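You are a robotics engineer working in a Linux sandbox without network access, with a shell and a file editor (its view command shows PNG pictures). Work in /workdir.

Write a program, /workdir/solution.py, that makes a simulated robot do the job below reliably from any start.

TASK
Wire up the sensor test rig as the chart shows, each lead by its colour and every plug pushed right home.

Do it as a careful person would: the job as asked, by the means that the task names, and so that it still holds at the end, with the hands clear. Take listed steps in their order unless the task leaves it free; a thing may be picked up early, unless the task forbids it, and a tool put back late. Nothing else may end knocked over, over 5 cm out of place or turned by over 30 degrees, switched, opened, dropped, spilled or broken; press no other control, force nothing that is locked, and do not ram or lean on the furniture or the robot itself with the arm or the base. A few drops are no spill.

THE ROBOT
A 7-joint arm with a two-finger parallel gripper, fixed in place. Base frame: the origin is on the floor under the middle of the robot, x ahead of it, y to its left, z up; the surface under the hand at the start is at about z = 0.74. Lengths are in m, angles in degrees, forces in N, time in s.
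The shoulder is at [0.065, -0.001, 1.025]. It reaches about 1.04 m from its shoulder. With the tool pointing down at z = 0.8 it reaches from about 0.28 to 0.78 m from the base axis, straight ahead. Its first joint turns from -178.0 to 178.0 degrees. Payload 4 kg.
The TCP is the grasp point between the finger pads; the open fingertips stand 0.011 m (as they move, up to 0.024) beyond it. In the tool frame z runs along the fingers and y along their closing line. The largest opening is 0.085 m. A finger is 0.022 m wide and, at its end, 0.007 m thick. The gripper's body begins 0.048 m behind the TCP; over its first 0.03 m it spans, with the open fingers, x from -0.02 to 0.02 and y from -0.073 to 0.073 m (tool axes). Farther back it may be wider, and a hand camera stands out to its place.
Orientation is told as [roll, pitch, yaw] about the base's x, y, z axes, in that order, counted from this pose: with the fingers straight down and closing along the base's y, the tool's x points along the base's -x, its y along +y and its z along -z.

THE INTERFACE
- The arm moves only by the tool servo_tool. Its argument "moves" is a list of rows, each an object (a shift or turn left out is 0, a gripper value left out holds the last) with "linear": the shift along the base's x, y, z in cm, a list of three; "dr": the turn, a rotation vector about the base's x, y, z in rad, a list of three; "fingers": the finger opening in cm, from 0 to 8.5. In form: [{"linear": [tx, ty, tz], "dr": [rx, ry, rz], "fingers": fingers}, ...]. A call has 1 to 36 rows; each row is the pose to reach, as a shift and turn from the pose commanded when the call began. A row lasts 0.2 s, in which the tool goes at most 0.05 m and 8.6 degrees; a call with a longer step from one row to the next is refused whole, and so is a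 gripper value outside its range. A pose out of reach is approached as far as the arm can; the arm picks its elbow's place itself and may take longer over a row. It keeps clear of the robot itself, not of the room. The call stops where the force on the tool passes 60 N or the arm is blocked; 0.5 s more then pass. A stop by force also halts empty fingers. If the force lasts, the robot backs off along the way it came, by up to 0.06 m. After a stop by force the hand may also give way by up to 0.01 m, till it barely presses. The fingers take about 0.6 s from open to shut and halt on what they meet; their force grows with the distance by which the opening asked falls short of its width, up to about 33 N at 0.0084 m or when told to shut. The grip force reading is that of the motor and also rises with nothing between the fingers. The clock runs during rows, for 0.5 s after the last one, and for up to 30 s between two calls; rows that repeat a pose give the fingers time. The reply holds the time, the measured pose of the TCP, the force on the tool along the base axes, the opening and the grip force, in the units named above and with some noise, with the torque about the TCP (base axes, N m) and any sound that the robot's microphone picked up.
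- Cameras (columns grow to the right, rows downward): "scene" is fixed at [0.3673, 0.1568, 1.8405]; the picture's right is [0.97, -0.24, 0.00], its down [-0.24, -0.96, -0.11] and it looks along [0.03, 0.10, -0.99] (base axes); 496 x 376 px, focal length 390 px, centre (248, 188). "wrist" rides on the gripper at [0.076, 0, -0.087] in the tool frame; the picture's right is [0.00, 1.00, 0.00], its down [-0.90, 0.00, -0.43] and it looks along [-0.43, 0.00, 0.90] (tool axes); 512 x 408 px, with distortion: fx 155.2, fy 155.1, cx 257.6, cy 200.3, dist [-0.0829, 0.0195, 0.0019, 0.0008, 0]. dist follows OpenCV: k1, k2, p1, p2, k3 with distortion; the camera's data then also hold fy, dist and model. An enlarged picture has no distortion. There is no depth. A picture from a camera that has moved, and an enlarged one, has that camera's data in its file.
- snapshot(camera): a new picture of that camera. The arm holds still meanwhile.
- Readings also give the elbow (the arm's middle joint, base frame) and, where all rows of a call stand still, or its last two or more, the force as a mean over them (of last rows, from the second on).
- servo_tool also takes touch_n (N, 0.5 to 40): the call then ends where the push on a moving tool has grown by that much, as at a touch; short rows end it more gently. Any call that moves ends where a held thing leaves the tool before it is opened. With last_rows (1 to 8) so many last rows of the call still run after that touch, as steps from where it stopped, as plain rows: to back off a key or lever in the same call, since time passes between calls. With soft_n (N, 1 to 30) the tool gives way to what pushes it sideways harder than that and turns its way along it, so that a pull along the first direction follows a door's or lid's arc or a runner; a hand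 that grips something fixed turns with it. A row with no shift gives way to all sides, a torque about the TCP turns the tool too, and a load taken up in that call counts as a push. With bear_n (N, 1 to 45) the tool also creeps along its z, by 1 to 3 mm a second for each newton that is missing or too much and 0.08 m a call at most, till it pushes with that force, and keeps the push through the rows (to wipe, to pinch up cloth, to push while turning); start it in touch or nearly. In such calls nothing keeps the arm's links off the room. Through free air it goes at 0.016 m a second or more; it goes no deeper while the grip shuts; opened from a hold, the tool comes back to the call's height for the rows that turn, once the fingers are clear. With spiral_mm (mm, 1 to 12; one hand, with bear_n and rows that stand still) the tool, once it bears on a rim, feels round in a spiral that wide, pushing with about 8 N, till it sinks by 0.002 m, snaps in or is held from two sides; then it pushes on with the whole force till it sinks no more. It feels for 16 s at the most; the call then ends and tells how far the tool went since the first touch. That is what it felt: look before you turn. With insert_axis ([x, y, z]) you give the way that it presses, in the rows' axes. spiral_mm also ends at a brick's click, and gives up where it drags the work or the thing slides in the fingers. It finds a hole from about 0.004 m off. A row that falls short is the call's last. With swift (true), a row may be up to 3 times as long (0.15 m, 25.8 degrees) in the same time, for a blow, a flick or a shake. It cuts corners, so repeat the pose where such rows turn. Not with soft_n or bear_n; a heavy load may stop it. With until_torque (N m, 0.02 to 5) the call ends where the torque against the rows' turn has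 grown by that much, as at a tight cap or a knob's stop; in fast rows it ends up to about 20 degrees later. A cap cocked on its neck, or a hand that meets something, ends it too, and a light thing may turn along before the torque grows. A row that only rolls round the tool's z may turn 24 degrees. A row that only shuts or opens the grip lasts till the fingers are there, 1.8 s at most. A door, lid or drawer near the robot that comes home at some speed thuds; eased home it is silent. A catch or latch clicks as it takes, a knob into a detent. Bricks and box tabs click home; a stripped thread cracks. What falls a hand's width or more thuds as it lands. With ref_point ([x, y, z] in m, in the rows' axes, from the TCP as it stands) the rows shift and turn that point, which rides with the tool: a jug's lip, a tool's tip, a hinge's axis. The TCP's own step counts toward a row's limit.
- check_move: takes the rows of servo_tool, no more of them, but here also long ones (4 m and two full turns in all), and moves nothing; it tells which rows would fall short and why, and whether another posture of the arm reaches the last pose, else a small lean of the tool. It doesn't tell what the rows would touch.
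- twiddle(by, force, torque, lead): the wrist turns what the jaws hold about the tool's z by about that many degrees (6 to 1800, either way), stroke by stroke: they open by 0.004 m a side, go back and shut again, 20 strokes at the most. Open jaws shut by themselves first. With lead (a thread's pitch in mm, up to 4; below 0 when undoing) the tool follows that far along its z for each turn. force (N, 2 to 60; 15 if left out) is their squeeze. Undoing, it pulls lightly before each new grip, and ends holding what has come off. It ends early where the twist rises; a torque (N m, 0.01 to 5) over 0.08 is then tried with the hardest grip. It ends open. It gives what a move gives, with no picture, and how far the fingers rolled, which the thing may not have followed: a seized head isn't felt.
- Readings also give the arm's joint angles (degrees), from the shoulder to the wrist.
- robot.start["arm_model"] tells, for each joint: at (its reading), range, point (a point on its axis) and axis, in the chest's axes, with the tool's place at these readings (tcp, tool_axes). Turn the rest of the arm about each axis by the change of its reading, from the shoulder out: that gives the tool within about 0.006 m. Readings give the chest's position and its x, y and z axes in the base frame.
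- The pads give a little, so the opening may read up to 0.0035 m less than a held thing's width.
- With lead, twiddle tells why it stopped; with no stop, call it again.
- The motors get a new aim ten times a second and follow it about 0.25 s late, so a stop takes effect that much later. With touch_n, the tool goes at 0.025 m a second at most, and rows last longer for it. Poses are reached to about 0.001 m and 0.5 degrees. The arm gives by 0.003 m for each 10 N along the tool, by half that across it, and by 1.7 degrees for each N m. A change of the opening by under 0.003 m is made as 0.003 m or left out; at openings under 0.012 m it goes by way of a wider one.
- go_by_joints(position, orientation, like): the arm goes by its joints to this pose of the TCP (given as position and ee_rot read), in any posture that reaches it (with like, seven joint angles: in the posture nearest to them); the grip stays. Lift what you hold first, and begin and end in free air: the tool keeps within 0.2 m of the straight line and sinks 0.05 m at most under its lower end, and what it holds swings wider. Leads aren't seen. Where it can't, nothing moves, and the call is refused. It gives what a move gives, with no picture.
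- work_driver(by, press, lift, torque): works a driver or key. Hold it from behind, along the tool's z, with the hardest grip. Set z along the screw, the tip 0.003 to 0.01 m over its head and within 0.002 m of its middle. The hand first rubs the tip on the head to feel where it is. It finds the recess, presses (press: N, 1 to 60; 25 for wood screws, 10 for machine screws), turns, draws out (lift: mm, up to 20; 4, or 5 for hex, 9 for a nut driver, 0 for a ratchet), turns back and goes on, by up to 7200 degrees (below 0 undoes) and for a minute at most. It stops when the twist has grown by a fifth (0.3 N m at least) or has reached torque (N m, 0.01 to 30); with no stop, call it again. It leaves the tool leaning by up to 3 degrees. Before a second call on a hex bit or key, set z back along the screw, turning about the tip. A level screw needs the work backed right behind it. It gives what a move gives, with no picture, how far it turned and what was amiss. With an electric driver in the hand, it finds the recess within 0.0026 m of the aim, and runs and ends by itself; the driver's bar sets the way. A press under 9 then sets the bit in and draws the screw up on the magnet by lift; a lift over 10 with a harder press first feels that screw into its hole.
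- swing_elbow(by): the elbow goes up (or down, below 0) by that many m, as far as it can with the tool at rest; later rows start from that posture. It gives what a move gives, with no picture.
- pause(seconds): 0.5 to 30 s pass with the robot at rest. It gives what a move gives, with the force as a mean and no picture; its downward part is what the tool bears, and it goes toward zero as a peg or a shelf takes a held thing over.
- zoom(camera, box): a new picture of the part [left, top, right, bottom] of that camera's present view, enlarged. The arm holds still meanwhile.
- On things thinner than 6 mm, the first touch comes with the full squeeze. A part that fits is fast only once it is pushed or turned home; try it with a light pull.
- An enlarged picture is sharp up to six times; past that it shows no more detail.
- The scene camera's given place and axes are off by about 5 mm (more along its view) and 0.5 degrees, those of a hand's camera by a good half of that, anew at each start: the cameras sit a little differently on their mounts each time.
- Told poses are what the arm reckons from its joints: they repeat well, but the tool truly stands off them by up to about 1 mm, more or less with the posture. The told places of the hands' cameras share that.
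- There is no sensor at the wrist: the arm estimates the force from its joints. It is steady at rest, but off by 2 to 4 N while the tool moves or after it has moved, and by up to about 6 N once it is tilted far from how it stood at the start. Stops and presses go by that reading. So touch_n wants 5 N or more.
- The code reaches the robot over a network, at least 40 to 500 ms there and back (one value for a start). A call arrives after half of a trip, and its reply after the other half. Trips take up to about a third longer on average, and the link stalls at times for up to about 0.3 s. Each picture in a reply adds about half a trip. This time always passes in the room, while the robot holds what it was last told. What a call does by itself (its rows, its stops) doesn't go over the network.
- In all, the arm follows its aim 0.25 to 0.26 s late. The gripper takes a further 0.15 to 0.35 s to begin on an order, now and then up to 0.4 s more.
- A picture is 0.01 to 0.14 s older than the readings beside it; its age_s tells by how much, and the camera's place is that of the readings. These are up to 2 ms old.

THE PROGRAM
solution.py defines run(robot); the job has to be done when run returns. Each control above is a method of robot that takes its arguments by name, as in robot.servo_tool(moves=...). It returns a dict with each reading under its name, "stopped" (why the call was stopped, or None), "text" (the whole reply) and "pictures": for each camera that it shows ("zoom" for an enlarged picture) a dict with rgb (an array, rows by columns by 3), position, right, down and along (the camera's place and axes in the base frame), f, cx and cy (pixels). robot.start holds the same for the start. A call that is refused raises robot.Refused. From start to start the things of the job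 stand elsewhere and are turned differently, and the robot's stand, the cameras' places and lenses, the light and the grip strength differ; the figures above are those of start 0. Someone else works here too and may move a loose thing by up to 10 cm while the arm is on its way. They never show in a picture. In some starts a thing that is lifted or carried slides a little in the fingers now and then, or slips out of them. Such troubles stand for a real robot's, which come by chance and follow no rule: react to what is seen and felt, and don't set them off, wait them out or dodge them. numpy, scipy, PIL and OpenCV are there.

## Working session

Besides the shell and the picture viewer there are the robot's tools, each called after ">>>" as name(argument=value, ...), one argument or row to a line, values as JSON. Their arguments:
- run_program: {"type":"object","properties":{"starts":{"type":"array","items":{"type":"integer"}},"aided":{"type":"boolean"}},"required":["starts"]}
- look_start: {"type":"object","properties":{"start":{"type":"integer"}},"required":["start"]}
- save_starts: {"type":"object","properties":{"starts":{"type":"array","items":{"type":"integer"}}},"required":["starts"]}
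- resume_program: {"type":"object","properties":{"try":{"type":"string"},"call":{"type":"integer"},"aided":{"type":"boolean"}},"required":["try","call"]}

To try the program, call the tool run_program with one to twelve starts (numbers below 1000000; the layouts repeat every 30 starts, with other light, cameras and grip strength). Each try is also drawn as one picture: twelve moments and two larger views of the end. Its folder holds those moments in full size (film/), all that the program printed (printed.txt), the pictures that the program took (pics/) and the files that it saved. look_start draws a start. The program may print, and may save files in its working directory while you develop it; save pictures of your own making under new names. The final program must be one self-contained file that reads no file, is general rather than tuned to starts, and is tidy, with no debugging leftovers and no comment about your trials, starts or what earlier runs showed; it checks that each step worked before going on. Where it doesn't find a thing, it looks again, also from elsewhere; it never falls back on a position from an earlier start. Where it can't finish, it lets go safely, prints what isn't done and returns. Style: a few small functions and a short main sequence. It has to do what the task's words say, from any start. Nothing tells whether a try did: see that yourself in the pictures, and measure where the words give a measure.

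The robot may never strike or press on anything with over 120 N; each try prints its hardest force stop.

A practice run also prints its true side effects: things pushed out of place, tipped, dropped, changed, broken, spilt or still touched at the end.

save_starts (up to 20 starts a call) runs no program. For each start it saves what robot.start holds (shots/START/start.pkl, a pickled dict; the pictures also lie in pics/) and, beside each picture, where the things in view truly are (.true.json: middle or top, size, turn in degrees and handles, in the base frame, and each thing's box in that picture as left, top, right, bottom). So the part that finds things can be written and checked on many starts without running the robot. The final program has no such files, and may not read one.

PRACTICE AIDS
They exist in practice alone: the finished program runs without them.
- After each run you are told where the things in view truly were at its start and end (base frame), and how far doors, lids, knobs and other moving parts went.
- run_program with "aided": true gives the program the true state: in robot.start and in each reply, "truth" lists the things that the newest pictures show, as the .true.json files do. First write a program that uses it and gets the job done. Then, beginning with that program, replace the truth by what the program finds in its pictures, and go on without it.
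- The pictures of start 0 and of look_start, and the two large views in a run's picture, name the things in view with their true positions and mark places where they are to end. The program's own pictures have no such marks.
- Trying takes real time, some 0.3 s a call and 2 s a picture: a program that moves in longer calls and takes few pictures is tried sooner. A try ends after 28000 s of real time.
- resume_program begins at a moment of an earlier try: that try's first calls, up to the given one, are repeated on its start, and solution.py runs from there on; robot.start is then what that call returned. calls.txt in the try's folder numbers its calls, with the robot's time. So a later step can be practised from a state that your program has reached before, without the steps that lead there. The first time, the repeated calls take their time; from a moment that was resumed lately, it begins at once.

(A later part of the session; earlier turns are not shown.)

View /tmp/b.png

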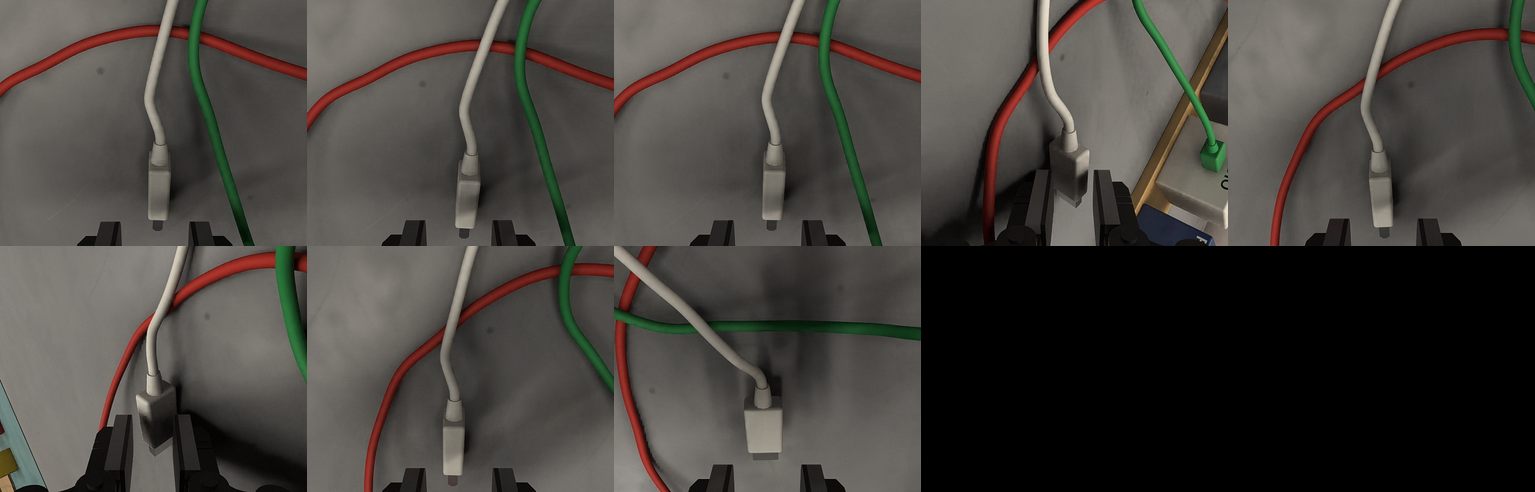

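```bash
cd /workdir; ls; wc -l src/*.py; cat src/d_hand.py
```

```text
__pycache__
build.sh
dev
final.sh
pics
rbuild.sh
runs
shots
solution.py
src
start0
  363 src/a_core.py
  143 src/b_rig.py
  184 src/c_see.py
  222 src/d_hand.py
  255 src/e_plan.py
   16 src/hooks.py
 1183 total
# ---------------------------------------------------------------- handling plugs

def grip_on(kind, pitch, high=False):
    """The tool's pose in a plug's frame. A high grip keeps the fingertips above cords beside the plug."""
    tips = (0.0048 if high else 0.0008) + PAD * abs(np.sin(np.radians(pitch)))
    return hand_pose((-0.014, 0, tips - kind.height / 2), pitch=pitch) * Pose((0, 0, -TIP))


def hand_is_clear(hand, seated):
    """Whether the nearly shut hand keeps off the wall, the rig and the plugs in it."""
    slices = ((PAD, 0.02, TIP), (PAD, 0.022, 0), (0.015, 0.042, -0.018), (0.02, 0.07, -0.048), (0.04, 0.045, -0.08))
    points = [grid([-x, x], np.linspace(-y, y, 9), z).reshape(-1, 3) for x, y, z in slices]
    x, y, z = hand.at(np.vstack(points + [grid(0.11, [-0.03, 0, 0.03], -0.07)])).T
    clear = z > np.select([x > 0.04, x > 0.002, x > -0.004, x > -0.01], [0.13, 0.105, 0.072, 0.015], -1)
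    for name in seated:
        clear &= (z > 0.052) | (x < -0.042) | (abs(y - SOCKET_Y[name]) > 0.012)
    return clear.all() and y.max() < WALL_Y


def come_down(arm, goal):
    """Lower the hand to a pose, feeling its way at the end. Returns how far above it the hand stopped."""
    if not arm.move(goal + 0.025 * UP, goal + 0.01 * UP, step=0.005, touch_n=8):
        arm.move(goal, step=0.002, touch_n=8)
    note('  down', arm.state['stopped'], 1000 * (arm.pose.p - goal.p), arm.force)
    return arm.pose.p[2] - goal.p[2]


def let_go(arm):
    arm.grip(max(arm.width, 0.012) + 0.008)
    arm.move(arm.pose + (-0.005, 0, 0.035), step=0.02)


def roll_flat(arm, plug, kind, sense):
    """Press on a plug that stands on its side, and roll it over to the left (sense 1) or right (-1)."""
    top = hand_pose((*plug.at(-0.014 * AHEAD)[:2], kind.width + TIP), plug.yaw)
    let_go(arm)
    arm.move(top + 0.025 * UP)
    arm.grip(0)
    come_down(arm, top + -0.001 * UP)
    arm.move(arm.pose + sense * (kind.width + 0.006) * plug.R[:, 1], step=0.001, bear_n=6)
    note('  rolled', sense, arm.state['stopped'], 1000 * top.local(arm.pose.p), arm.force)
    arm.move(arm.pose + 0.02 * UP)


def pick_up(arm, plug, grip, goal, sense):
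    """Look closely at a plug and grip it. Returns its pose in the tool's frame."""
    kind = KIND[plug.colour]
    way = [plug.pose.toward(goal, part) * grip for part in (0, 0.5, 1)]
    travel(arm, way[0] + HOVER, then=way, fingers=kind.width + SLACK)
    view = arm.look(plug.pose.at(grid([-0.05, 0.02], [-0.03, 0.03], 0)))
    plug = fit_plug(view, plug.colour, plug.pose, (0.007, 0.006, 0, 14, 0))
    keep('hover', pic=vd(view), pose=pp(plug.pose), fit=plug.fit, colour=plug.colour)
    note('  hover', round(plug.fit, 2), np.array(arm.state['joint angles']))
    if plug.fit < 0.25:
        raise Trouble(f"the {plug.colour} plug is no longer where it was")
    if come_down(arm, plug.pose * grip) > 0.0025:
        raise Trouble(f"something is in the way of the fingers at the {plug.colour} plug")
    held = (grip + UP * (arm.pose.p[2] - (plug.pose * grip).p[2])).inverse()
    arm.grip(0)
    note('  grip', arm.width, arm.force)
    if abs(arm.width - kind.width) > 0.0012:
        if abs(arm.width - kind.height) < 0.0012:
            roll_flat(arm, arm.pose * held, kind, sense)
        raise Trouble(f"the fingers did not close on the {plug.colour} plug's sides")
    return held


def carry(arm, held, goal):
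    """Take a held plug over the other leads to a pose, and stop if its cord catches."""
    start = arm.pose * held
    over = [Pose((min(pose.p[0], -0.075), pose.p[1], 0.06), pose.R) for pose in (start, goal)]
    arm.move(*[pose * held.inverse() for pose in (start + 0.012 * UP, *over, goal)], step=0.025, touch_n=10)
    note('  carried', arm.state['stopped'], arm.width, arm.force, 1000 * ((arm.pose * held).p - goal.p), np.array(arm.state['joint angles']))
    if arm.width < 0.005:
        raise Trouble("the plug slipped out of the fingers")
    if np.linalg.norm((arm.pose * held).p - goal.p) > 0.005:
        raise Trouble("the plug could not be carried all the way")


def lay_down(arm, held, spot):
    carry(arm, held, spot + 0.025 * UP)
    come_down(arm, spot * held.inverse() + 0.0005 * UP)
    let_go(arm)


def push_home(arm, held):
    """Push a plug that is before or in its socket till it snaps, feeling for the hole if it meets the rim."""
    def depth():
        return (arm.pose * held).p[0]

    def snapped():
        note('  push', arm.state['stopped'], arm.state.get('heard'), round(1000 * depth(), 1), arm.force)
        return "snap" in str(arm.state.get("heard"))

    for force in (22, 30, 36):
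        arm.move(arm.pose + AHEAD * (0.018 - depth()), step=0.001, touch_n=force)
        if snapped() or force > 22 and depth() > -0.001:
            return
        if depth() < -0.005:
            arm.rows([{}] * 3, bear_n=26, spiral_mm=3, insert_axis=list(arm.frame.R[:, 0]))
            if snapped():
                return
    if depth() < -0.005:
        arm.move(arm.pose + -0.02 * AHEAD, step=0.004)
        raise Trouble("the plug did not go into its socket")


def plug_in(arm, held, name):
    """Bring a held plug before its socket, check the two against each other, and push it home."""
    colour, socket = COLOUR_AT[name], socket_pose(name)
    kind = KIND[colour]
    carry(arm, held, socket + -(kind.nose + 0.012) * AHEAD)
    view = arm.look((arm.pose * held).at(grid([-0.04, 0.03], [-0.015, 0.015], 0)))
    guess = arm.hand_in(view) * held
    reach = (0, 0, 0.005, 0, 0) if colour == "white" else (0.006, 0, 0.005, 0, 15)  # white's rear end hardly shows
    plug = fit_plug(view, colour, guess, reach, held=True)
    slip = guess.inverse() * plug.pose
    hole = find_socket(view, socket, kind, 0.003)
    note('  inhand', round(plug.fit, 2), 1000 * slip.p, round(slip.pitch, 1), 'hole', None if hole is None else 1000 * socket.local(hole))
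    keep('inhand', pic=vd(view), guess=pp(guess), seen=pp(plug.pose), colour=colour, socket=name, state=st(arm))
    if np.linalg.norm(slip.p) > 0.004 or abs(slip.pitch) > 8:
        raise Trouble("the plug has slid in the fingers")
    arm.move(Pose((socket.p if hole is None else hole) - (kind.nose + 0.002) * AHEAD) * held.inverse(), step=0.005)
    push_home(arm, held)
    let_go(arm)


def make_sure(arm, name):
    """Whether a socket has its plug right home. One that stands out is pushed once or twice more."""
    kind, socket = KIND[COLOUR_AT[name]], socket_pose(name)
    gap = plug_in_socket(arm, name)
    for _ in range(2):
        if gap is None or gap < HOME:
            break
        grip = grip_on(kind, next((pitch for pitch in (15, 5) if arm.reaches(socket * grip_on(kind, pitch))), 25))
        hand = (socket + -gap * AHEAD) * grip
        travel(arm, hand + HOVER, then=[hand], fingers=kind.width + SLACK)
        come_down(arm, hand)
        arm.grip(0)
        push_home(arm, grip.inverse())
        let_go(arm)
        gap = plug_in_socket(arm, name)
    return gap is not None and gap < HOME


# ---------------------------------------------------------------- handling cords

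def faces_away(plug):
    return abs(plug.pose.yaw) > 100


def pinches(place, seated, lean=0):
    """The hand's poses, either way round, for pinching what lies on the bench at this pose."""
    tips = (*place.p[:2], PAD * abs(np.sin(np.radians(lean))) - 0.0003)
    hands = [hand_pose(tips, place.yaw + flip, lean) * Pose((0, 0, -TIP)) for flip in (0, 180)]
    return [hand for hand in hands if hand_is_clear(hand, seated)]


def can_haul(arm, way, seated):
    halfway = way[len(way) // 2 - 1].toward(way[len(way) // 2], 0.5)
    return hand_is_clear(way[-1], seated) and arm.reaches(halfway, way[0] + HOVER, *way)


def haul(arm, way, thickness=CORD, **guard):
    """Pinch a lead at the first pose and let it go at the last; if it doesn't get there, bring it back."""
    note(' haul', 1000 * way[0].p[:2], round(way[0].yaw), '->', 1000 * way[-1].p[:2], round(way[-1].yaw), 't', arm.state['time_s'])
    travel(arm, way[0] + HOVER, then=way, fingers=thickness + 0.012)
    come_down(arm, way[0])
    arm.grip(0)
    note('  cord', arm.width)
    if not 0.002 < arm.width < thickness + 0.001:
        raise Trouble("the fingers did not close on the lead")
    arm.move(*way[1:], step=0.025, **guard)
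    note('  hauled', arm.state['stopped'], arm.width, arm.force, 1000 * arm.pose.p)
    if np.linalg.norm(arm.pose.p - way[-1].p) > 0.02:
        if arm.width < 0.002:
            raise Trouble("the lead slipped out of the fingers")
        arm.move(way[1], way[0] + 0.005 * UP, step=0.015, touch_n=9)
        raise Trouble("the lead could not be taken all the way")
    let_go(arm)


def swing_up(hand, toward):
    """Poses that raise the middle of a lead till it hangs free, over plugs that lie this far from it."""
    arc = [hand + toward * (1 - np.cos(angle)) + 0.19 * np.sin(angle) * UP for angle in np.radians([0, 25, 55, 90])]
    return arc + [arc[-1] + 0.07 * UP]


def way_across(arm, bench, ends, seated, y):
    """The hand's way to lift a lead by its middle and lay it down at y with its plugs toward the rig, or None."""
    plugs = np.mean([end.place for end in ends], axis=0)
    options = [(abs(number - 32), place, end.side) for end in ends if end.plug
               for number, place in bench.free_cord(end.plug) if number > 27]
    for _, place, side in sorted(options, key=lambda option: option[0])[::2]:
        for forward, x, start in product((0.85, 0.4), (-0.265, -0.235), pinches(place, seated)):
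            end = Pose((x, y, place.p[2] + 0.004), turn(90 * side)) * place.inverse() * start
            way = swing_up(start, forward * (plugs - place.p) * (1, 1, 0)) + swing_up(end, 0.19 * AHEAD)[::-1]
            if can_haul(arm, way, seated):
                return way
    return None


def tug(arm, bench, end, partner, seated, by_cord, misses):
    """Draw a plug that can't be gripped neatly out onto the open bench; one that faces away is turned outward."""
    plug, (x, y, z) = end.plug, end.place
    goals = [plug.pose + (-0.07 if x > -0.15 else 0.06, np.clip(-0.2 * y, -0.05, 0.05), 0)]
    if faces_away(plug):
        spread = [Pose((back, y + end.side * out, z), turn(90 * end.side))
                  for out in (0.13, 0.07, 0) for back in (-0.2, -0.16)]
        goals = [goal for goal in spread if np.linalg.norm(goal.p - partner.place) < 0.33] + goals
    body = [(plug.pose * Pose(-0.014 * AHEAD), 0.02)]
    cord = [(place, CORD) for number, place in bench.free_cord(plug) if number > 3 + misses]
    for lean, (place, thickness), goal in product((0, 25, -25), cord + body if by_cord else body + cord, goals):
        for start in pinches(place, seated, lean):
            finish = goal * plug.pose.inverse() * start + 0.003 * UP
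            way = [start, start + 0.025 * UP, finish + 0.025 * UP, finish]
            if can_haul(arm, way, seated):
                note(' tug', plug.colour, 1000 * plug.pose.p[:2], thickness, lean)
                return haul(arm, way, thickness, touch_n=9)
    raise Trouble(f"the {plug.colour} lead can't be reached")
```

```bash
cd /workdir; cat src/e_plan.py; cat dev/exp_roll.py; cat dev/exp_roll2.py; cat rbuild.sh build.sh final.sh
```

```text
# ---------------------------------------------------------------- what to do next

End = namedtuple("End", "side socket plug place")
Move = namedtuple("Move", "cost plug goal socket")
Tally = namedtuple("Tally", "turns lifts misses")  # for each lead: steps, lifts, and failures in a row


def under_loop(place, colour):
    """Whether a plug at this place would come to lie under that lead's loop."""
    left, right = (SOCKET_Y[name] for name in CHART[colour])
    return place[0] > 0.41 * (left - right) - 0.255 and right - 0.028 < place[1] < left + 0.028


def middle_of(colour):
    return np.mean([SOCKET_Y[name] for name in CHART[colour]])


def laid_at(y):
    """Where the plugs come to lie if a lead is laid down at y."""
    return [np.array([-0.07, y + offset, 0]) for offset in (0.035, -0.035)]


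def in_turn(loose, current):
    """The order of the leads where no tangle decides it: the current one, then the farthest from their sockets."""
    def distance(colour):
        return abs(np.mean([plug.pose.p[1] for plug in loose[colour]]) - middle_of(colour))

    return sorted(loose, key=lambda colour: (colour != current, -distance(colour)))


def tangles(places, above):
    """How badly the leads get hooked round each other in the best order, the first lead's share, and that order."""
    clash = {(first, later): (later in above[first]) + 2 * any(under_loop(place, first) for place in places[later])
             for first, later in permutations(places, 2)}

    def harm(order):
        return sum(clash[pair] for pair in combinations(order, 2)), sum(clash[order[0], later] for later in order[1:])

    order = min(permutations(places), key=harm)
    return *harm(order), order


def choose_lead(bench, loose, slots, efforts):
    """The lead to take next, and the y at which to lay it aside, or None if it is to be plugged in."""
    places = {colour: [plug.pose.p for plug in plugs] for colour, plugs in loose.items()}
    above = {colour: bench.lying_on(plugs) & set(loose) for colour, plugs in loose.items()}
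    cords = {colour: np.array(places[colour] + [pose.p for plug in plugs for pose in bench.cord(plug)])
             for colour, plugs in loose.items()}
    cost, blocked, order = tangles(places, above)
    note('above', {k: v for k, v in above.items() if v}, cost, blocked, order)
    options = [(np.inf, order[0], None)]
    for colour, y in product(efforts if blocked else (), slots):
        gaps = {other: abs(cords[other][:, 1] - y).min() for other in loose if other != colour}
        after = {other: above[other] - {colour} | ({colour} if gap < 0.065 else set()) for other, gap in gaps.items()}
        left = tangles({**places, colour: laid_at(y)}, {**after, colour: set()})[0]
        if left < cost:
            crowd = sum(ramp(gap, 0.085, 0.03) for gap in gaps.values())
            effort = efforts[colour] + 10 * len(above[colour]) + 1.3 * crowd ** 2 + 0.3 * abs(y - middle_of(colour))
            options.append((left + effort, colour, y))
    return min(options, key=lambda option: option[0])[1:]


def ends_of(bench, plugs, seated):
    """A lead's left and right end, matched to its sockets so that its legs don't cross."""
    names = CHART[plugs[0].colour]
    ends = [(plug, plug.pose.p) for plug in plugs] + [(None, bench.cord(plugs[0])[-1].p)]
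    if seated.intersection(names):
        ends = [(None, socket_pose(name).p) if name in seated else ends[0] for name in names]
    else:
        leftward = sum(plug.pose.R[:, 1] for plug in plugs) + (0, 0.5, 0)
        ends = sorted(ends[:2], key=lambda end: end[1] @ leftward, reverse=bool(leftward[1] > 0))
    return [End(side, name, *end) for side, name, end in zip((1, -1), names, ends)]


def possible_moves(bench, ends, seated, aside):
    """Moves of a lead's plugs, best first: into a socket if the cord allows it, else to a clear spot on the way."""
    moves = []
    for end, partner in permutations(ends):
        if end.plug is None:
            continue
        colour, socket = end.plug.colour, socket_pose(end.socket)
        aim = socket.p if aside is None else np.array([0, aside, 0])
        awkward = min(1, bench.clutter(colour, end.plug.pose))

        def strain(goal):
            apart = goal - partner.place
            return 100 * max(0, 0.045 - end.side * apart[1], np.linalg.norm(apart[:2]) - 0.285)

        if aside is None and (partner.socket in seated or not strain(socket.p)):
            moves.append(Move(awkward - 10 + np.linalg.norm(socket.p - partner.place), end.plug, socket, end.socket))
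        spots = grid(np.arange(-0.17, -0.04, 0.025), np.arange(-0.44, 0.47, 0.01), KIND[colour].height / 2)
        for spot in spots.reshape(-1, 3):
            if strain(spot) < 3 and np.linalg.norm(spot - end.place) > 0.015:
                gain = abs(end.place - aim)[:2].sum() - abs(spot - aim)[:2].sum()
                crowd = 3 * bench.clutter(colour, Pose(spot), 0.024)
                moves.append(Move(awkward + strain(spot) + crowd - 8 * gain, end.plug, Pose(spot), None))
    return sorted(moves, key=lambda move: move.cost)


def choose_grip(arm, move, seated, high=False):
    """A grip with which the arm can make this move, or None."""
    for pitch in (0, 5, -5) if high else (15, 5, 25) if move.socket else (15, 5, -5, 25, -15, -25):
        grip = grip_on(KIND[move.plug.colour], pitch, high)
        way = [move.plug.pose.toward(move.goal, part) * grip for part in (0, 1, 0.5)]
        clear = hand_is_clear(way[0], seated) and (move.socket or hand_is_clear(way[1], seated))
        if clear and arm.reaches(way[0] + HOVER, *way):
            return grip
    return None


def make_move(arm, move, grip, spare, misses):
    """Take a plug to its goal; if that goes wrong, lay it on a spare spot or back where it was."""
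    note(' move', move.plug.colour, 1000 * move.plug.pose.p[:2], round(move.plug.pose.yaw), '->', move.socket or 1000 * move.goal.p[:2], 'cost', round(float(move.cost), 1), 'pitch', round(-grip.pitch), 't', arm.state['time_s'])
    held = pick_up(arm, move.plug, grip, move.goal, (-1) ** misses)
    origin = arm.pose * held
    try:
        if move.socket:
            plug_in(arm, held, move.socket)
        else:
            lay_down(arm, held, move.goal)
    except Trouble:
        if arm.width > 0.005:
            at_socket = np.linalg.norm((arm.pose * held).p - move.goal.p) < 0.04
            reachable = (spot for spot in spare if arm.joints.strain(arm.frame * spot * grip, arm.side) <= 45)
            lay_down(arm, held, next(reachable, origin) if at_socket else origin)
        raise


def move_a_plug(arm, bench, ends, seated, aside, misses):
    """Make the best move that the arm can make; after misses try a high grip, and then a tug."""
    moves = possible_moves(bench, ends, seated, aside)
    backward = [end.plug for end in ends if end.plug and faces_away(end.plug) and end.place[0] > -0.15]
    plug = (backward or [move.plug for move in moves] or [end.plug for end in ends if end.plug])[0]
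    moves = [move for move in moves if move.plug is plug][:30]
    covered = bench.clutter(plug.colour, plug.pose, 0.003) > 0.15
    high = bench.clutter(plug.colour, plug.pose) > 0.15 or misses % 5 == 2
    for move in () if covered or backward or misses % 5 > 2 else moves:
        grip = None if high and move.socket else choose_grip(arm, move, seated, high)
        if grip is not None:
            spare = [other.goal for other in moves if not other.socket and hand_is_clear(other.goal * grip, seated)]
            make_move(arm, move, grip, spare, misses)
            inspect(arm, seated, [move.socket] if move.socket else [])
            return
    end, partner = ends if ends[0].plug is plug else ends[::-1]
    tug(arm, bench, end, partner, seated, covered != (misses % 2 == 1), misses)


def lies_badly(arm, bench, ends, seated):
    """Whether a loose lead is far from its sockets, under a plugged one, or has a plug that is hard to grip."""
    if not all(end.plug and not faces_away(end.plug) for end in ends):
        return True
    colour = ends[0].plug.colour
    return (min(abs(end.place[1] - SOCKET_Y[end.socket]) for end in ends) > 0.2
            or any(under_loop(end.place, other) for end in ends for other in bench.lying_on([end.plug]))
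            or any(bench.clutter(colour, end.plug.pose, 0.003) > 0.15 for end in ends)
            or any(choose_grip(arm, Move(0, end.plug, end.plug.pose, None), seated) is None for end in ends))


def slot_before_sockets(bench, colour, slots):
    def cost(y):
        crowd = sum(bench.clutter(colour, Pose(p), margin) for p in laid_at(y) for margin in (0.018, 0.03, 0.042))
        return 10 * max(0.07, abs(y - middle_of(colour))) + 0.5 * crowd

    return min(slots, key=cost)


# ---------------------------------------------------------------- the job

def inspect(arm, seated, names):
    """Look at these sockets, and note which have their plugs right home."""
    for name in names:
        if make_sure(arm, name):
            seated.add(name)
        else:
            seated.discard(name)


def find_loose(arm, seated):
    """A plan of the bench and the loose plugs on it; if they don't add up, look again from elsewhere."""
    for stations in ((-0.34, -0.1, 0.14, 0.38), (-0.45, -0.22, 0.02, 0.26, 0.47)):
        bench, loose, doubtful = survey(arm, stations, seated), {}, []
        for colour, names in CHART.items():
            found, wanted = bench.plugs(colour, seated), len(set(names) - seated)
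            loose[colour] = found[:wanted]
            if sum(plug.fit > 0.62 for plug in found) < wanted or sum(plug.fit > 0.72 for plug in found) > wanted:
                doubtful += names
        note('loose', doubtful, ' '.join(f"{c[0]}{p.fit:.2f}({1000 * p.pose.p[0]:.0f},{1000 * p.pose.p[1]:.0f},{p.pose.yaw:.0f})" for c in loose for p in loose[c]))
        if not doubtful or len(stations) > 4:
            return bench, {colour: plugs for colour, plugs in loose.items() if plugs}
        inspect(arm, seated, doubtful)


def next_step(arm, bench, loose, seated, slots, tally):
    """The lead to work on, its ends, the y to lay it aside at (or None), and a way to lift it across (or None)."""
    ends = {colour: ends_of(bench, plugs, seated) for colour, plugs in loose.items()}
    begun = [colour for colour in loose if seated.intersection(CHART[colour])]
    urgent = begun + [colour for colour in loose if any(map(faces_away, loose[colour]))]
    efforts = {colour: 0.3 * tally.lifts[colour] + (way_across(arm, bench, ends[colour], seated, 0.35) is None)
               for colour in loose if not begun and tally.lifts[colour] < 5 and tally.turns[colour] < 10}
    colour, aside = (urgent[0], None) if urgent else choose_lead(bench, loose, slots, efforts)
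    y = aside
    if colour in efforts and aside is None:
        if tally.misses[colour] % 5 == 2 or lies_badly(arm, bench, ends[colour], seated):
            y = slot_before_sockets(bench, colour, slots)
    note('LEAD', colour, aside is not None, y and round(y, 2))
    return colour, ends[colour], aside, None if y is None else way_across(arm, bench, ends[colour], seated, y)


def wire_up(arm, seated):
    """Move leads and plugs until all are home, or until that has been tried long enough."""
    slots = [y for y in SLOTS if arm.reaches(hand_pose((-0.075, y, 0.285)))]
    tally, current = Tally(Counter(), Counter(), Counter()), None
    while arm.state["time_s"] < PATIENCE:
        bench, loose = find_loose(arm, seated)
        loose = {colour: loose[colour] for colour in in_turn(loose, current) if tally.turns[colour] < 18}
        if not loose:
            return
        colour, ends, aside, way = next_step(arm, bench, loose, seated, slots, tally)
        current = colour if aside is None else None
        tally.turns[colour] += 1
        try:
            if way:
                tally.lifts[colour] += 1
                haul(arm, way)
            else:
                move_a_plug(arm, bench, ends, seated, aside, tally.misses[colour])
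            tally.misses[colour] = 0
        except Trouble as trouble:
            note(' TROUBLE', trouble)
            tally.misses[colour] += 1
            let_go(arm)


def attempt(arm, seated):
    """Wire up what is left, then check every socket once more. Returns whether all plugs are home."""
    try:
        wire_up(arm, seated)
        inspect(arm, seated, SOCKET_Y)
        return len(seated) == len(SOCKET_Y)
    except (Trouble, arm.robot.Refused) as trouble:
        print("Interrupted:", trouble)
        return False
    finally:
        let_go(arm)
        dump()


def run(robot):
    arm, seated = Arm(robot), set()
    if not find_rig(arm):
        print("Not done: the rig can't be found, so nothing is plugged in.")
    elif any(attempt(arm, seated) for _ in range(3)):
        print("All ten plugs are home.")
    else:
        print("Not done:", ", ".join(name for name in SOCKET_Y if name not in seated) or "the last check")

PATIENCE = 2950
def find_rig(arm):
    arm.frame = Pose([0.5341167092175103, -0.12386187608015546, 0.7398647468444364], np.array([[0.9999981208748077, -0.001938619831985447, 0.0], [0.001938619831985446, 0.9999981208748078, 0.0], [0.0, 0.0, 0.9999999999999997]])); arm.mount_error = Pose([0.0004906553740589304, -0.00039025714388758834, -0.005280306538959688]); arm.grey = np.float32([98.0, 96.0, 91.0])
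    keep('rig', p=arm.frame.p, R=arm.frame.R, me=arm.mount_error.p, grey=arm.grey)
    return True
def run(robot):
    arm = Arm(robot); find_rig(arm); seated = set(SOCKET_Y) - {"RECEIVER"}
    try:
        wire_up(arm, seated)
    finally:
        dump()
    print(sorted(set(SOCKET_Y) - seated))

PATIENCE = 2950
def find_rig(arm):
    arm.frame = Pose([0.5341167092175103, -0.12386187608015546, 0.7398647468444364], np.array([[0.9999981208748077, -0.001938619831985447, 0.0], [0.001938619831985446, 0.9999981208748078, 0.0], [0.0, 0.0, 0.9999999999999997]])); arm.mount_error = Pose([0.0004906553740589304, -0.00039025714388758834, -0.005280306538959688]); arm.grey = np.float32([98.0, 96.0, 91.0])
    keep('rig', p=arm.frame.p, R=arm.frame.R, me=arm.mount_error.p, grey=arm.grey)
    return True

SEATED = set(SOCKET_Y) - {"RECEIVER"}
def see(arm):
    b = survey(arm, (-0.3, -0.1), SEATED); return b, b.plugs("white", SEATED)[0]
def grab(arm, plug, then=()):
    grip = grip_on(USB, 5)
    travel(arm, plug.pose * grip + HOVER, then=[plug.pose * grip, *[t * grip for t in then]], fingers=0.024)
    view = arm.look(plug.pose.at(grid([-0.09, 0.02], [-0.04, 0.04], 0)))
    p = fit_plug(view, "white", plug.pose, (0.007, 0.006, 0, 14, 0)); keep('hover', pic=vd(view))
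    come_down(arm, p.pose * grip); arm.grip(0)
    note('GRAB', round(p.fit, 2), arm.width, 1000 * p.pose.p, round(p.pose.yaw), arm.state['time_s'])
    return grip.inverse()
def roll(a):
    return Rotation.from_euler("x", a, degrees=True).as_matrix()
def long_wipe(arm, bench, plug, held, sense):
    pose = arm.pose * held
    top = hand_pose((*pose.at((-0.014, -sense * 0.012, 0))[:2], 0.016 + TIP), pose.yaw + 90)
    if not arm.reaches(top): top = hand_pose(top.p, pose.yaw - 90)
    let_go(arm); travel(arm, top + HOVER, then=[top]); arm.grip(0)
    come_down(arm, top + -0.001 * UP)
    for k in range(4):
        arm.move(arm.pose + sense * 0.0115 * pose.R[:, 1], step=0.001, bear_n=6)
        note('  wipe', round(1000 * (arm.pose.p[2] - TIP), 1), arm.force)
    arm.move(arm.pose + 0.03 * UP)
def stretch(arm, bench, plug, held, sense):
    start = arm.pose * held
    far = Pose((-0.2, -0.4, 0.05), turn(-112))
    spot = Pose((-0.1, -0.24, 0.016), turn(-40) @ roll(50 * sense))
    way = [start + 0.03 * UP, Pose((-0.13, -0.26, 0.05), turn(-60)), far, far * Pose(R=roll(50 * sense)), spot + 0.02 * UP, spot]
    for w in way:
        stop = arm.move(w * held.inverse(), step=0.02, touch_n=8)
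        note('  way', stop and stop[:40], 1000 * ((arm.pose * held).p - w.p), arm.force, arm.width)
    arm.grip(0.018); keep('hover', pic=vd(arm.look(spot.at(grid([-0.09, 0.02], [-0.04, 0.04], 0)))))
    arm.move(arm.pose * Pose((0, 0, -0.05)), step=0.01)
def dangle(arm, bench, plug, held, sense):
    let_go(arm); bench, plug = see(arm)
    place = min(bench.free_cord(plug), key=lambda c: abs(c[0] - 9))[1]
    start = [h for h in pinches(place, SEATED) if arm.reaches(h)][0]
    side = sense * place.R[:, 1]
    way = [start, start + 0.06 * UP, start + 0.125 * UP, start + 0.10 * UP, start + 0.075 * UP + 0.02 * side, start + 0.035 * UP + 0.06 * side, start + 0.003 * UP + 0.075 * side]
    haul(arm, way)
def run(robot):
    arm = Arm(robot); find_rig(arm)
    try:
        for trial, sense in TRIALS + [(None, 0)]:
            try:
                bench, plug = see(arm); held = grab(arm, plug, [Pose((-0.2, -0.4, 0.05), turn(-112))] if trial is stretch else [])
                if arm.width > 0.014 or trial is None: break
                note('TRIAL', trial.__name__, sense); trial(arm, bench, plug, held, sense)
            except Trouble as t:
                note('TROUBLE', t); let_go(arm)
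        let_go(arm)
    finally:
        dump()
TRIALS = [(long_wipe, 1), (long_wipe, -1), (stretch, 1), (stretch, -1), (dangle, 1), (dangle, -1)]
cd /workdir; cat src/[a-z]_*.py src/hooks.py $2 > solution.py; sed "s/START/$1/" dev/resume_tail.py >> solution.py
cd /workdir; cat src/[a-z]_*.py src/hooks.py > solution.py; python -m pyflakes solution.py 2>/dev/null; python -c "compile(open('solution.py').read(),'s','exec')"
# clean build: no development hooks
cat /workdir/src/[a-z]_*.py | grep -vE '(^|[ :])(note|keep)\(' | python -c "
import sys
s=sys.stdin.read().replace('        dump()\n','').replace('except Trouble as trouble:\n            tally','except Trouble:\n            tally')
open(sys.argv[1],'w').write(s.rstrip()+'\n')" ${1:-/workdir/solution.py}
```

```bash
cd /workdir; cat src/a_core.py
```

```text
"""Wire up the sensor test rig: five leads, ten plugs, each found by eye and pushed home.

Leads are taken topmost first, and one that lies where another's loop will hang is laid aside
beforehand, so that no cord gets hooked round another.
"""
from collections import Counter, namedtuple
from contextlib import suppress
from itertools import combinations, permutations, product

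import cv2
import numpy as np
from scipy.optimize import least_squares
from scipy.spatial.transform import Rotation

# Rig frame: origin on the bench under socket LAN 2, x into the fronts, y to the left, z up.
# Plug frame: origin in the middle of the shoulder between body and nose, x along the nose, z up.
Kind = namedtuple("Kind", "length width height rounding nose hole")
USB = Kind(0.028, 0.016, 0.0085, 0.0013, 0.009, (0.0132, 0.0056))
LAN = Kind(0.0258, 0.0139, 0.012, 0.0013, 0.013, (0.0129, 0.0092))
JACK = Kind(0.027, 0.011, 0.011, 0.0027, 0.010, (0.0065, 0.0065))
KIND = {"blue": USB, "yellow": LAN, "green": LAN, "white": USB, "red": JACK}
TINTS = {"blue": (-0.5, 0.63), "yellow": (0.21, -1.28), "green": (-0.85, -0.55), "red": (1.09, -0.12)}

# The chart: each lead's two sockets, the left one first.
CHART = {"blue": ("CAMERA", "USB 1"), "yellow": ("SCANNER", "LAN 1"), "green": ("LAN 2", "RADIO"),
         "white": ("USB 2", "RECEIVER"), "red": ("DC IN", "BATTERY")}
COLOUR_AT = {name: colour for colour, names in CHART.items() for name in names}
SOCKET_Y = {"CAMERA": 0.28, "SCANNER": 0.18, "USB 1": 0.08, "LAN 1": 0.04, "LAN 2": 0.0,
            "USB 2": -0.04, "DC IN": -0.08, "RADIO": -0.16, "RECEIVER": -0.238, "BATTERY": -0.325}
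SOCKET_Z = 0.042
GROUPS = (["CAMERA", "SCANNER"], ["USB 1", "LAN 1", "LAN 2", "USB 2", "DC IN"], ["RADIO", "RECEIVER", "BATTERY"])
BOARD_Y = (-0.365, 0.32)
BENCH_Z = 0.74
EDGE_X = -0.29  # just short of the bench's front edge
WALL_Y = 0.57  # just short of the wall at the bench's left end
REST = np.array([-0.14, 0, 0.21])  # free air before the rig, where the arm changes its posture
SLOTS = np.arange(-0.44, 0.47, 0.02)  # where along the bench a lead may be laid

FINGERS_DOWN = np.diag([-1.0, 1.0, -1.0])
AHEAD, UP = np.array([1.0, 0.0, 0.0]), np.array([0.0, 0.0, 1.0])
TIP = 0.024  # the nearly shut fingertips beyond the TCP
PAD = 0.011  # half a finger's width
HOME = 0.002  # a plug seen to stand out less than this has snapped in
CORD = 0.004  # a cord's thickness
SLACK = 0.006  # how much wider than a plug the fingers open
PATIENCE = 6000  # seconds after which no new move is begun
HOVER = 0.04 * UP  # from a grip to where the hand waits above it


class Trouble(Exception):
    """A step did not work out."""


# ---------------------------------------------------------------- geometry

def turn(yaw=0.0, pitch=0.0):
    """Rotation by yaw about z, with x raised by pitch (degrees)."""
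    return Rotation.from_euler("ZY", [yaw, -pitch], degrees=True).as_matrix()


def wrap(angle):
    return (angle + 180) % 360 - 180


def ramp(value, low, high):
    return np.clip((value - low) / (high - low), 0, 1)


def unit(vector):
    return vector / np.linalg.norm(vector)


def grid(xs, ys, zs):
    """Points on a plane: one of the three is a single number."""
    return np.stack(np.meshgrid(xs, ys, zs, indexing="ij"), -1).squeeze()


class Pose:
    def __init__(self, p=(0, 0, 0), R=np.eye(3)):
        self.p, self.R = np.array(p, float), R

    def at(self, points):
        return np.asarray(points) @ self.R.T + self.p

    def local(self, points):
        return (np.asarray(points) - self.p) @ self.R

    def __mul__(self, other):
        return Pose(self.at(other.p), self.R @ other.R)

    def __add__(self, shift):
        return Pose(self.p + shift, self.R)

    def inverse(self):
        return Pose(self.local((0, 0, 0)), self.R.T)

    def toward(self, other, part):
        spin = Rotation.from_matrix(other.R @ self.R.T).as_rotvec()
        return Pose(self.p + part * (other.p - self.p), Rotation.from_rotvec(part * spin).as_matrix() @ self.R)

    @property
    def yaw(self):
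        return np.degrees(np.arctan2(-self.R[0, 1], self.R[1, 1]))

    @property
    def pitch(self):
        return np.degrees(np.arcsin(self.R[2, 0]))


def hand_pose(p, yaw=0.0, pitch=0.0):
    """The tool pointing down, its camera behind it, its fingers swung forward by pitch."""
    return Pose(p, turn(yaw, pitch) @ FINGERS_DOWN)


def socket_pose(name):
    return Pose((0, SOCKET_Y[name], SOCKET_Z))


def maximise(score, spread, rounds=9, count=700):
    """The offsets from zero that a batch score likes best, and their score (cross-entropy search)."""
    random = np.random.default_rng(0)
    spread = np.asarray(spread, float)
    tries = random.uniform(-1, 1, (4 * count, len(spread)))
    for _ in range(rounds):
        values = score(tries * spread)
        order = np.argsort(-values)[:count // 16]
        elite, top = tries[order], values[order[0]]
        noise = random.normal(size=(count, len(elite))) @ (elite - elite.mean(0)) / len(elite) ** 0.5
        parents = elite[random.integers(len(elite) // 3, size=count)]
        tries = np.vstack([elite, np.clip(parents + 0.7 * noise, -1.2, 1.2)])
    return elite[0] * spread, top


# ---------------------------------------------------------------- pictures

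class View:
    """A picture with its camera's pose in a frame (axes right, down, along), and the bench's grey."""

    def __init__(self, picture, frame, mount_error=Pose(), grey=None):
        self.picture, self.rgb, self.grey = picture, np.asarray(picture["rgb"]), grey
        axes = np.column_stack([picture[name] for name in ("right", "down", "along")])
        self.camera = frame.inverse() * Pose(picture["position"], axes) * mount_error

    def project(self, points):
        q, lens = self.camera.local(points), self.picture
        depth = np.maximum(q[..., 2], 1e-3)
        x, y = q[..., 0] / depth, q[..., 1] / depth
        if "dist" in lens:
            k1, k2, p1, p2, k3 = lens["dist"]
            r = x * x + y * y
            x, y = x * k + 2 * p1 * x * y + p2 * (r + 2 * x * x), y * k + 2 * p2 * x * y + p1 * (r + 2 * y * y)
        return np.stack([lens["cx"] + lens["f"] * x, lens["cy"] + lens.get("fy", lens["f"]) * y], -1)

    def shows(self, points):
        pixels = self.project(points)
        return ((pixels > 0) & (pixels < self.rgb.shape[1::-1])).all(-1)

    def sample(self, points, image=None, border=cv2.BORDER_REPLICATE):
        """The picture, or an image made from it, at a two-dimensional array of points."""
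        pixels = np.clip(self.project(points) - 0.5, -9, 9999).astype(np.float32)
        return cv2.remap(self.rgb if image is None else image, pixels, None, cv2.INTER_LINEAR, borderMode=border)


def log_light(image, blur=0.7):
    return cv2.GaussianBlur(np.log(image.astype(np.float32) + 12), (0, 0), blur)


def tints(rgb, grey):
    """Log red and blue against green, and log brightness, all relative to the bench's grey."""
    c = np.log((rgb.astype(np.float32) + 6) / (grey + 6))
    return c[..., 0] - c[..., 1], c[..., 2] - c[..., 1], c.mean(-1)


def bench_grey(rgb):
    pixels = rgb.reshape(-1, 3)
    pixels = pixels[pixels.min(1) > 20]
    return np.median(pixels, 0).astype(np.float32) if len(pixels) else np.full(3, 128, np.float32)


def disc(size):
    return cv2.getStructuringElement(cv2.MORPH_ELLIPSE, (int(size) | 1,) * 2)


# ---------------------------------------------------------------- the arm

class Joints:
    """The arm's kinematics, to choose a posture: the last joint's stop lies amid the work."""

    def __init__(self, start):
        model, chest = start["arm_model"], np.array(start["chest position"])
        self.zero, self.limits = np.array(model["at"]), np.array(model["range"])
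        self.points, self.axes = np.array(model["point"]) + chest, np.array(model["axis"])
        self.tool = Pose(model["tcp"] + chest, np.array(model["tool_axes"]).T)

    def forward(self, angles):
        link, axes, points = Pose(), [], []
        turns = Rotation.from_rotvec(self.axes * np.radians(angles - self.zero)[:, None]).as_matrix()
        for axis, point, R in zip(self.axes, self.points, turns):
            axes.append(link.R @ axis)
            points.append(link.at(point))
            link = link * Pose(point - R @ point, R)
        tool = link * self.tool
        return tool, np.vstack([np.cross(axes, tool.p - points).T, np.transpose(axes)])

    def bearing(self, point):
        return np.degrees(np.arctan2(*(point - self.points[0])[1::-1]))

    def solve(self, goal, swing):
        """Joint angles for a pose with joint 3 at swing, joint 7 counted from 0 to 360; or None."""
        bearing = self.bearing(goal.p)
        angles = np.array([bearing + 0.6 * swing, 45, swing, 90, 0, 45, 180 + wrap(goal.yaw - bearing)])
        free = [0, 1, 3, 4, 5, 6]
        for _ in range(25):
            tool, jacobian = self.forward(angles)
            error = np.r_[goal.p - tool.p, Rotation.from_matrix(goal.R @ tool.R.T).as_rotvec()]
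            if np.abs(error).max() < 1e-3:
                inside = (angles > self.limits[:, 0] + 3) & (angles < self.limits[:, 1] - 3)
                return angles if inside[:6].all() and angles[3] > 14 else None
            J = jacobian[:, free]
            step = np.linalg.solve(J.T @ J + 1e-4 * np.eye(6), J.T @ error)
            angles[free] += np.degrees(step / max(1, np.abs(step).max() / 0.4))
        return None

    def strain(self, goal, side):
        """The elbow swing that a pose needs with joint 7 on this side (1 or -1) of its stop."""
        for swing in range(0, 61, 15):
            angles = self.solve(goal, -side * swing)
            if angles is None and swing == 0:
                break
            if angles is not None and 8 < side * (180 - angles[6]) < 340:
                return swing
        return np.inf


class Arm:
    """The robot, with all poses and forces in one frame: the rig's, once that is known."""
    CAMERA = Pose((0.0763, -0.0001, -0.0862), np.array([[0, -0.902, -0.4316], [1, 0, 0], [0, -0.4316, 0.902]]))

    def __init__(self, robot):
        self.robot, self.state, self.joints = robot, robot.start, Joints(robot.start)
        self.frame, self.mount_error, self.grey = Pose((0, 0, BENCH_Z)), Pose(), None

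    @property
    def pose(self):
        R = Rotation.from_euler("xyz", self.state["ee_rot"], degrees=True).as_matrix()
        return self.frame.inverse() * Pose(self.state["position"], R @ FINGERS_DOWN)

    @property
    def force(self):
        return self.state["contact_force"] @ self.frame.R

    @property
    def width(self):
        return self.state["grip_width"]

    @property
    def side(self):
        return 1 if self.state["joint angles"][6] > 0 else -1

    def rows(self, rows, **options):
        self.state = self.robot.servo_tool(moves=rows, **options)
        if self.state["stopped"] and 'as much as was asked' not in self.state["stopped"]: note('  STOP', self.state["stopped"], self.pose.p, self.state['time_s'])
        return self.state["stopped"]

    def move(self, *goals, fingers=None, step=0.04, **options):
        """Go straight from pose to pose. Returns why the arm stopped, if it did."""
        path = [self.pose]
        for goal in goals:
            here = path[-1]
            angle = Rotation.from_matrix(goal.R @ here.R.T).magnitude()
            count = int(max(np.linalg.norm(goal.p - here.p) / step, angle / 0.13)) + 1
            path += [here.toward(goal, (k + 1) / count) for k in range(count)]
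        for first in range(1, len(path), 36):
            start = path[first - 1]
            rows = [{"linear": list(100 * self.frame.R @ (pose.p - start.p)),
                     "dr": list(self.frame.R @ Rotation.from_matrix(pose.R @ start.R.T).as_rotvec())}
                    for pose in path[first:first + 36]]
            if fingers is not None:
                rows[0]["fingers"] = 100 * fingers
            if self.rows(rows, **options):
                break
        return self.state["stopped"]

    def grip(self, width):
        self.rows([{"fingers": 100 * min(width, 0.085)}] * 2)

    def best_side(self, *poses):
        """The side of joint 7's stop from which all poses are reached best, and the strain there."""
        strains = {1: 0, -1: 0}
        for side in strains:
            for pose in poses:
                if strains[side] < np.inf:
                    strains[side] = max(strains[side], self.joints.strain(self.frame * pose, side))
        side = min(strains, key=lambda s: strains[s] - (20 if s == self.side else 0))
        return side, strains[side]

    def reaches(self, *poses):
        return self.best_side(*poses)[1] <= 45

    def go(self, place, side):
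        """Go by the joints to a place in free air, into an easy posture on this side of joint 7's stop."""
        place = self.frame.at(place)
        yaw = self.joints.bearing(place) - 25 * side
        like = self.joints.solve(hand_pose(place, yaw), 0)
        self.state = self.robot.go_by_joints(position=list(place), orientation=[0, 0, yaw], like=list(wrap(like)))

    def look(self, points=None):
        """A picture from the hand: the whole view, or enlarged so that it just holds the points."""
        if points is None:
            picture = self.robot.snapshot(camera="wrist")["pictures"]["wrist"]
        else:
            whole = View(self.robot.start["pictures"]["wrist"], self.frame)
            whole.camera = self.pose * self.CAMERA * self.mount_error
            size = np.array(whole.rgb.shape[1::-1])
            pixels = np.clip(whole.project(np.reshape(points, (-1, 3))), 0, size)
            half = size / 2 * np.clip(np.max(np.ptp(pixels, axis=0) / size), 1 / 6, 0.9)
            middle = np.clip((pixels.min(0) + pixels.max(0)) / 2, half, size - half)
            box = np.r_[middle - half, middle + half].tolist()
            picture = self.robot.zoom(camera="wrist", box=box)["pictures"]["zoom"]
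        return View(picture, self.frame, self.mount_error, self.grey)

    def hand_in(self, view):
        """The tool's pose as it was for a picture."""
        return view.camera * (self.CAMERA * self.mount_error).inverse()


def within_reach(arm, pose):
    """A pose in free air, shifted toward the middle of the bench if the arm doesn't reach it."""
    inward = unit((REST - pose.p) * (1, 1, 0) + 1e-6)
    nearer = (pose + shift * inward for shift in np.arange(0, 0.25, 0.02))
    return next((other for other in nearer if arm.reaches(other)), pose)


def travel(arm, goal, then=(), fingers=None):
    """Bring the empty hand to a pose from above, in a posture that also serves the poses after it."""
    side, strain = arm.best_side(goal, *then)
    if np.isinf(strain):
        raise Trouble("out of the arm's reach")

    def raised(pose):
        return within_reach(arm, pose + UP * max(0, 0.15 - pose.p[2]))

    if arm.pose.p[2] < 0.14:
        arm.move(raised(arm.pose))
    if side != arm.side or abs(arm.state["joint angles"][2]) > 40:
        arm.move(Pose(REST, arm.pose.R))
        arm.go(REST, side)
    if abs(wrap(goal.yaw - arm.pose.yaw)) > 110:  # turn the way round that keeps off joint 7's stop
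        halfway = (arm.pose.p + raised(goal).p) / 2
        arm.move(hand_pose(halfway, arm.joints.bearing(arm.frame.at(halfway)) - arm.frame.yaw - 90 * side))
    arm.move(raised(goal), goal, fingers=fingers)
    if np.linalg.norm(arm.pose.p - goal.p) > 0.01:
        note('  short', arm.state['stopped'], arm.pose.p - goal.p, arm.state['joint angles'])
        raise Trouble("the arm fell short of its goal")


def look_from(arm, pose, points=None):
    """A picture from a pose high above the bench, or from as near it as the arm comes."""
    travel(arm, within_reach(arm, pose), fingers=0.085)
    return arm.look(points)
```

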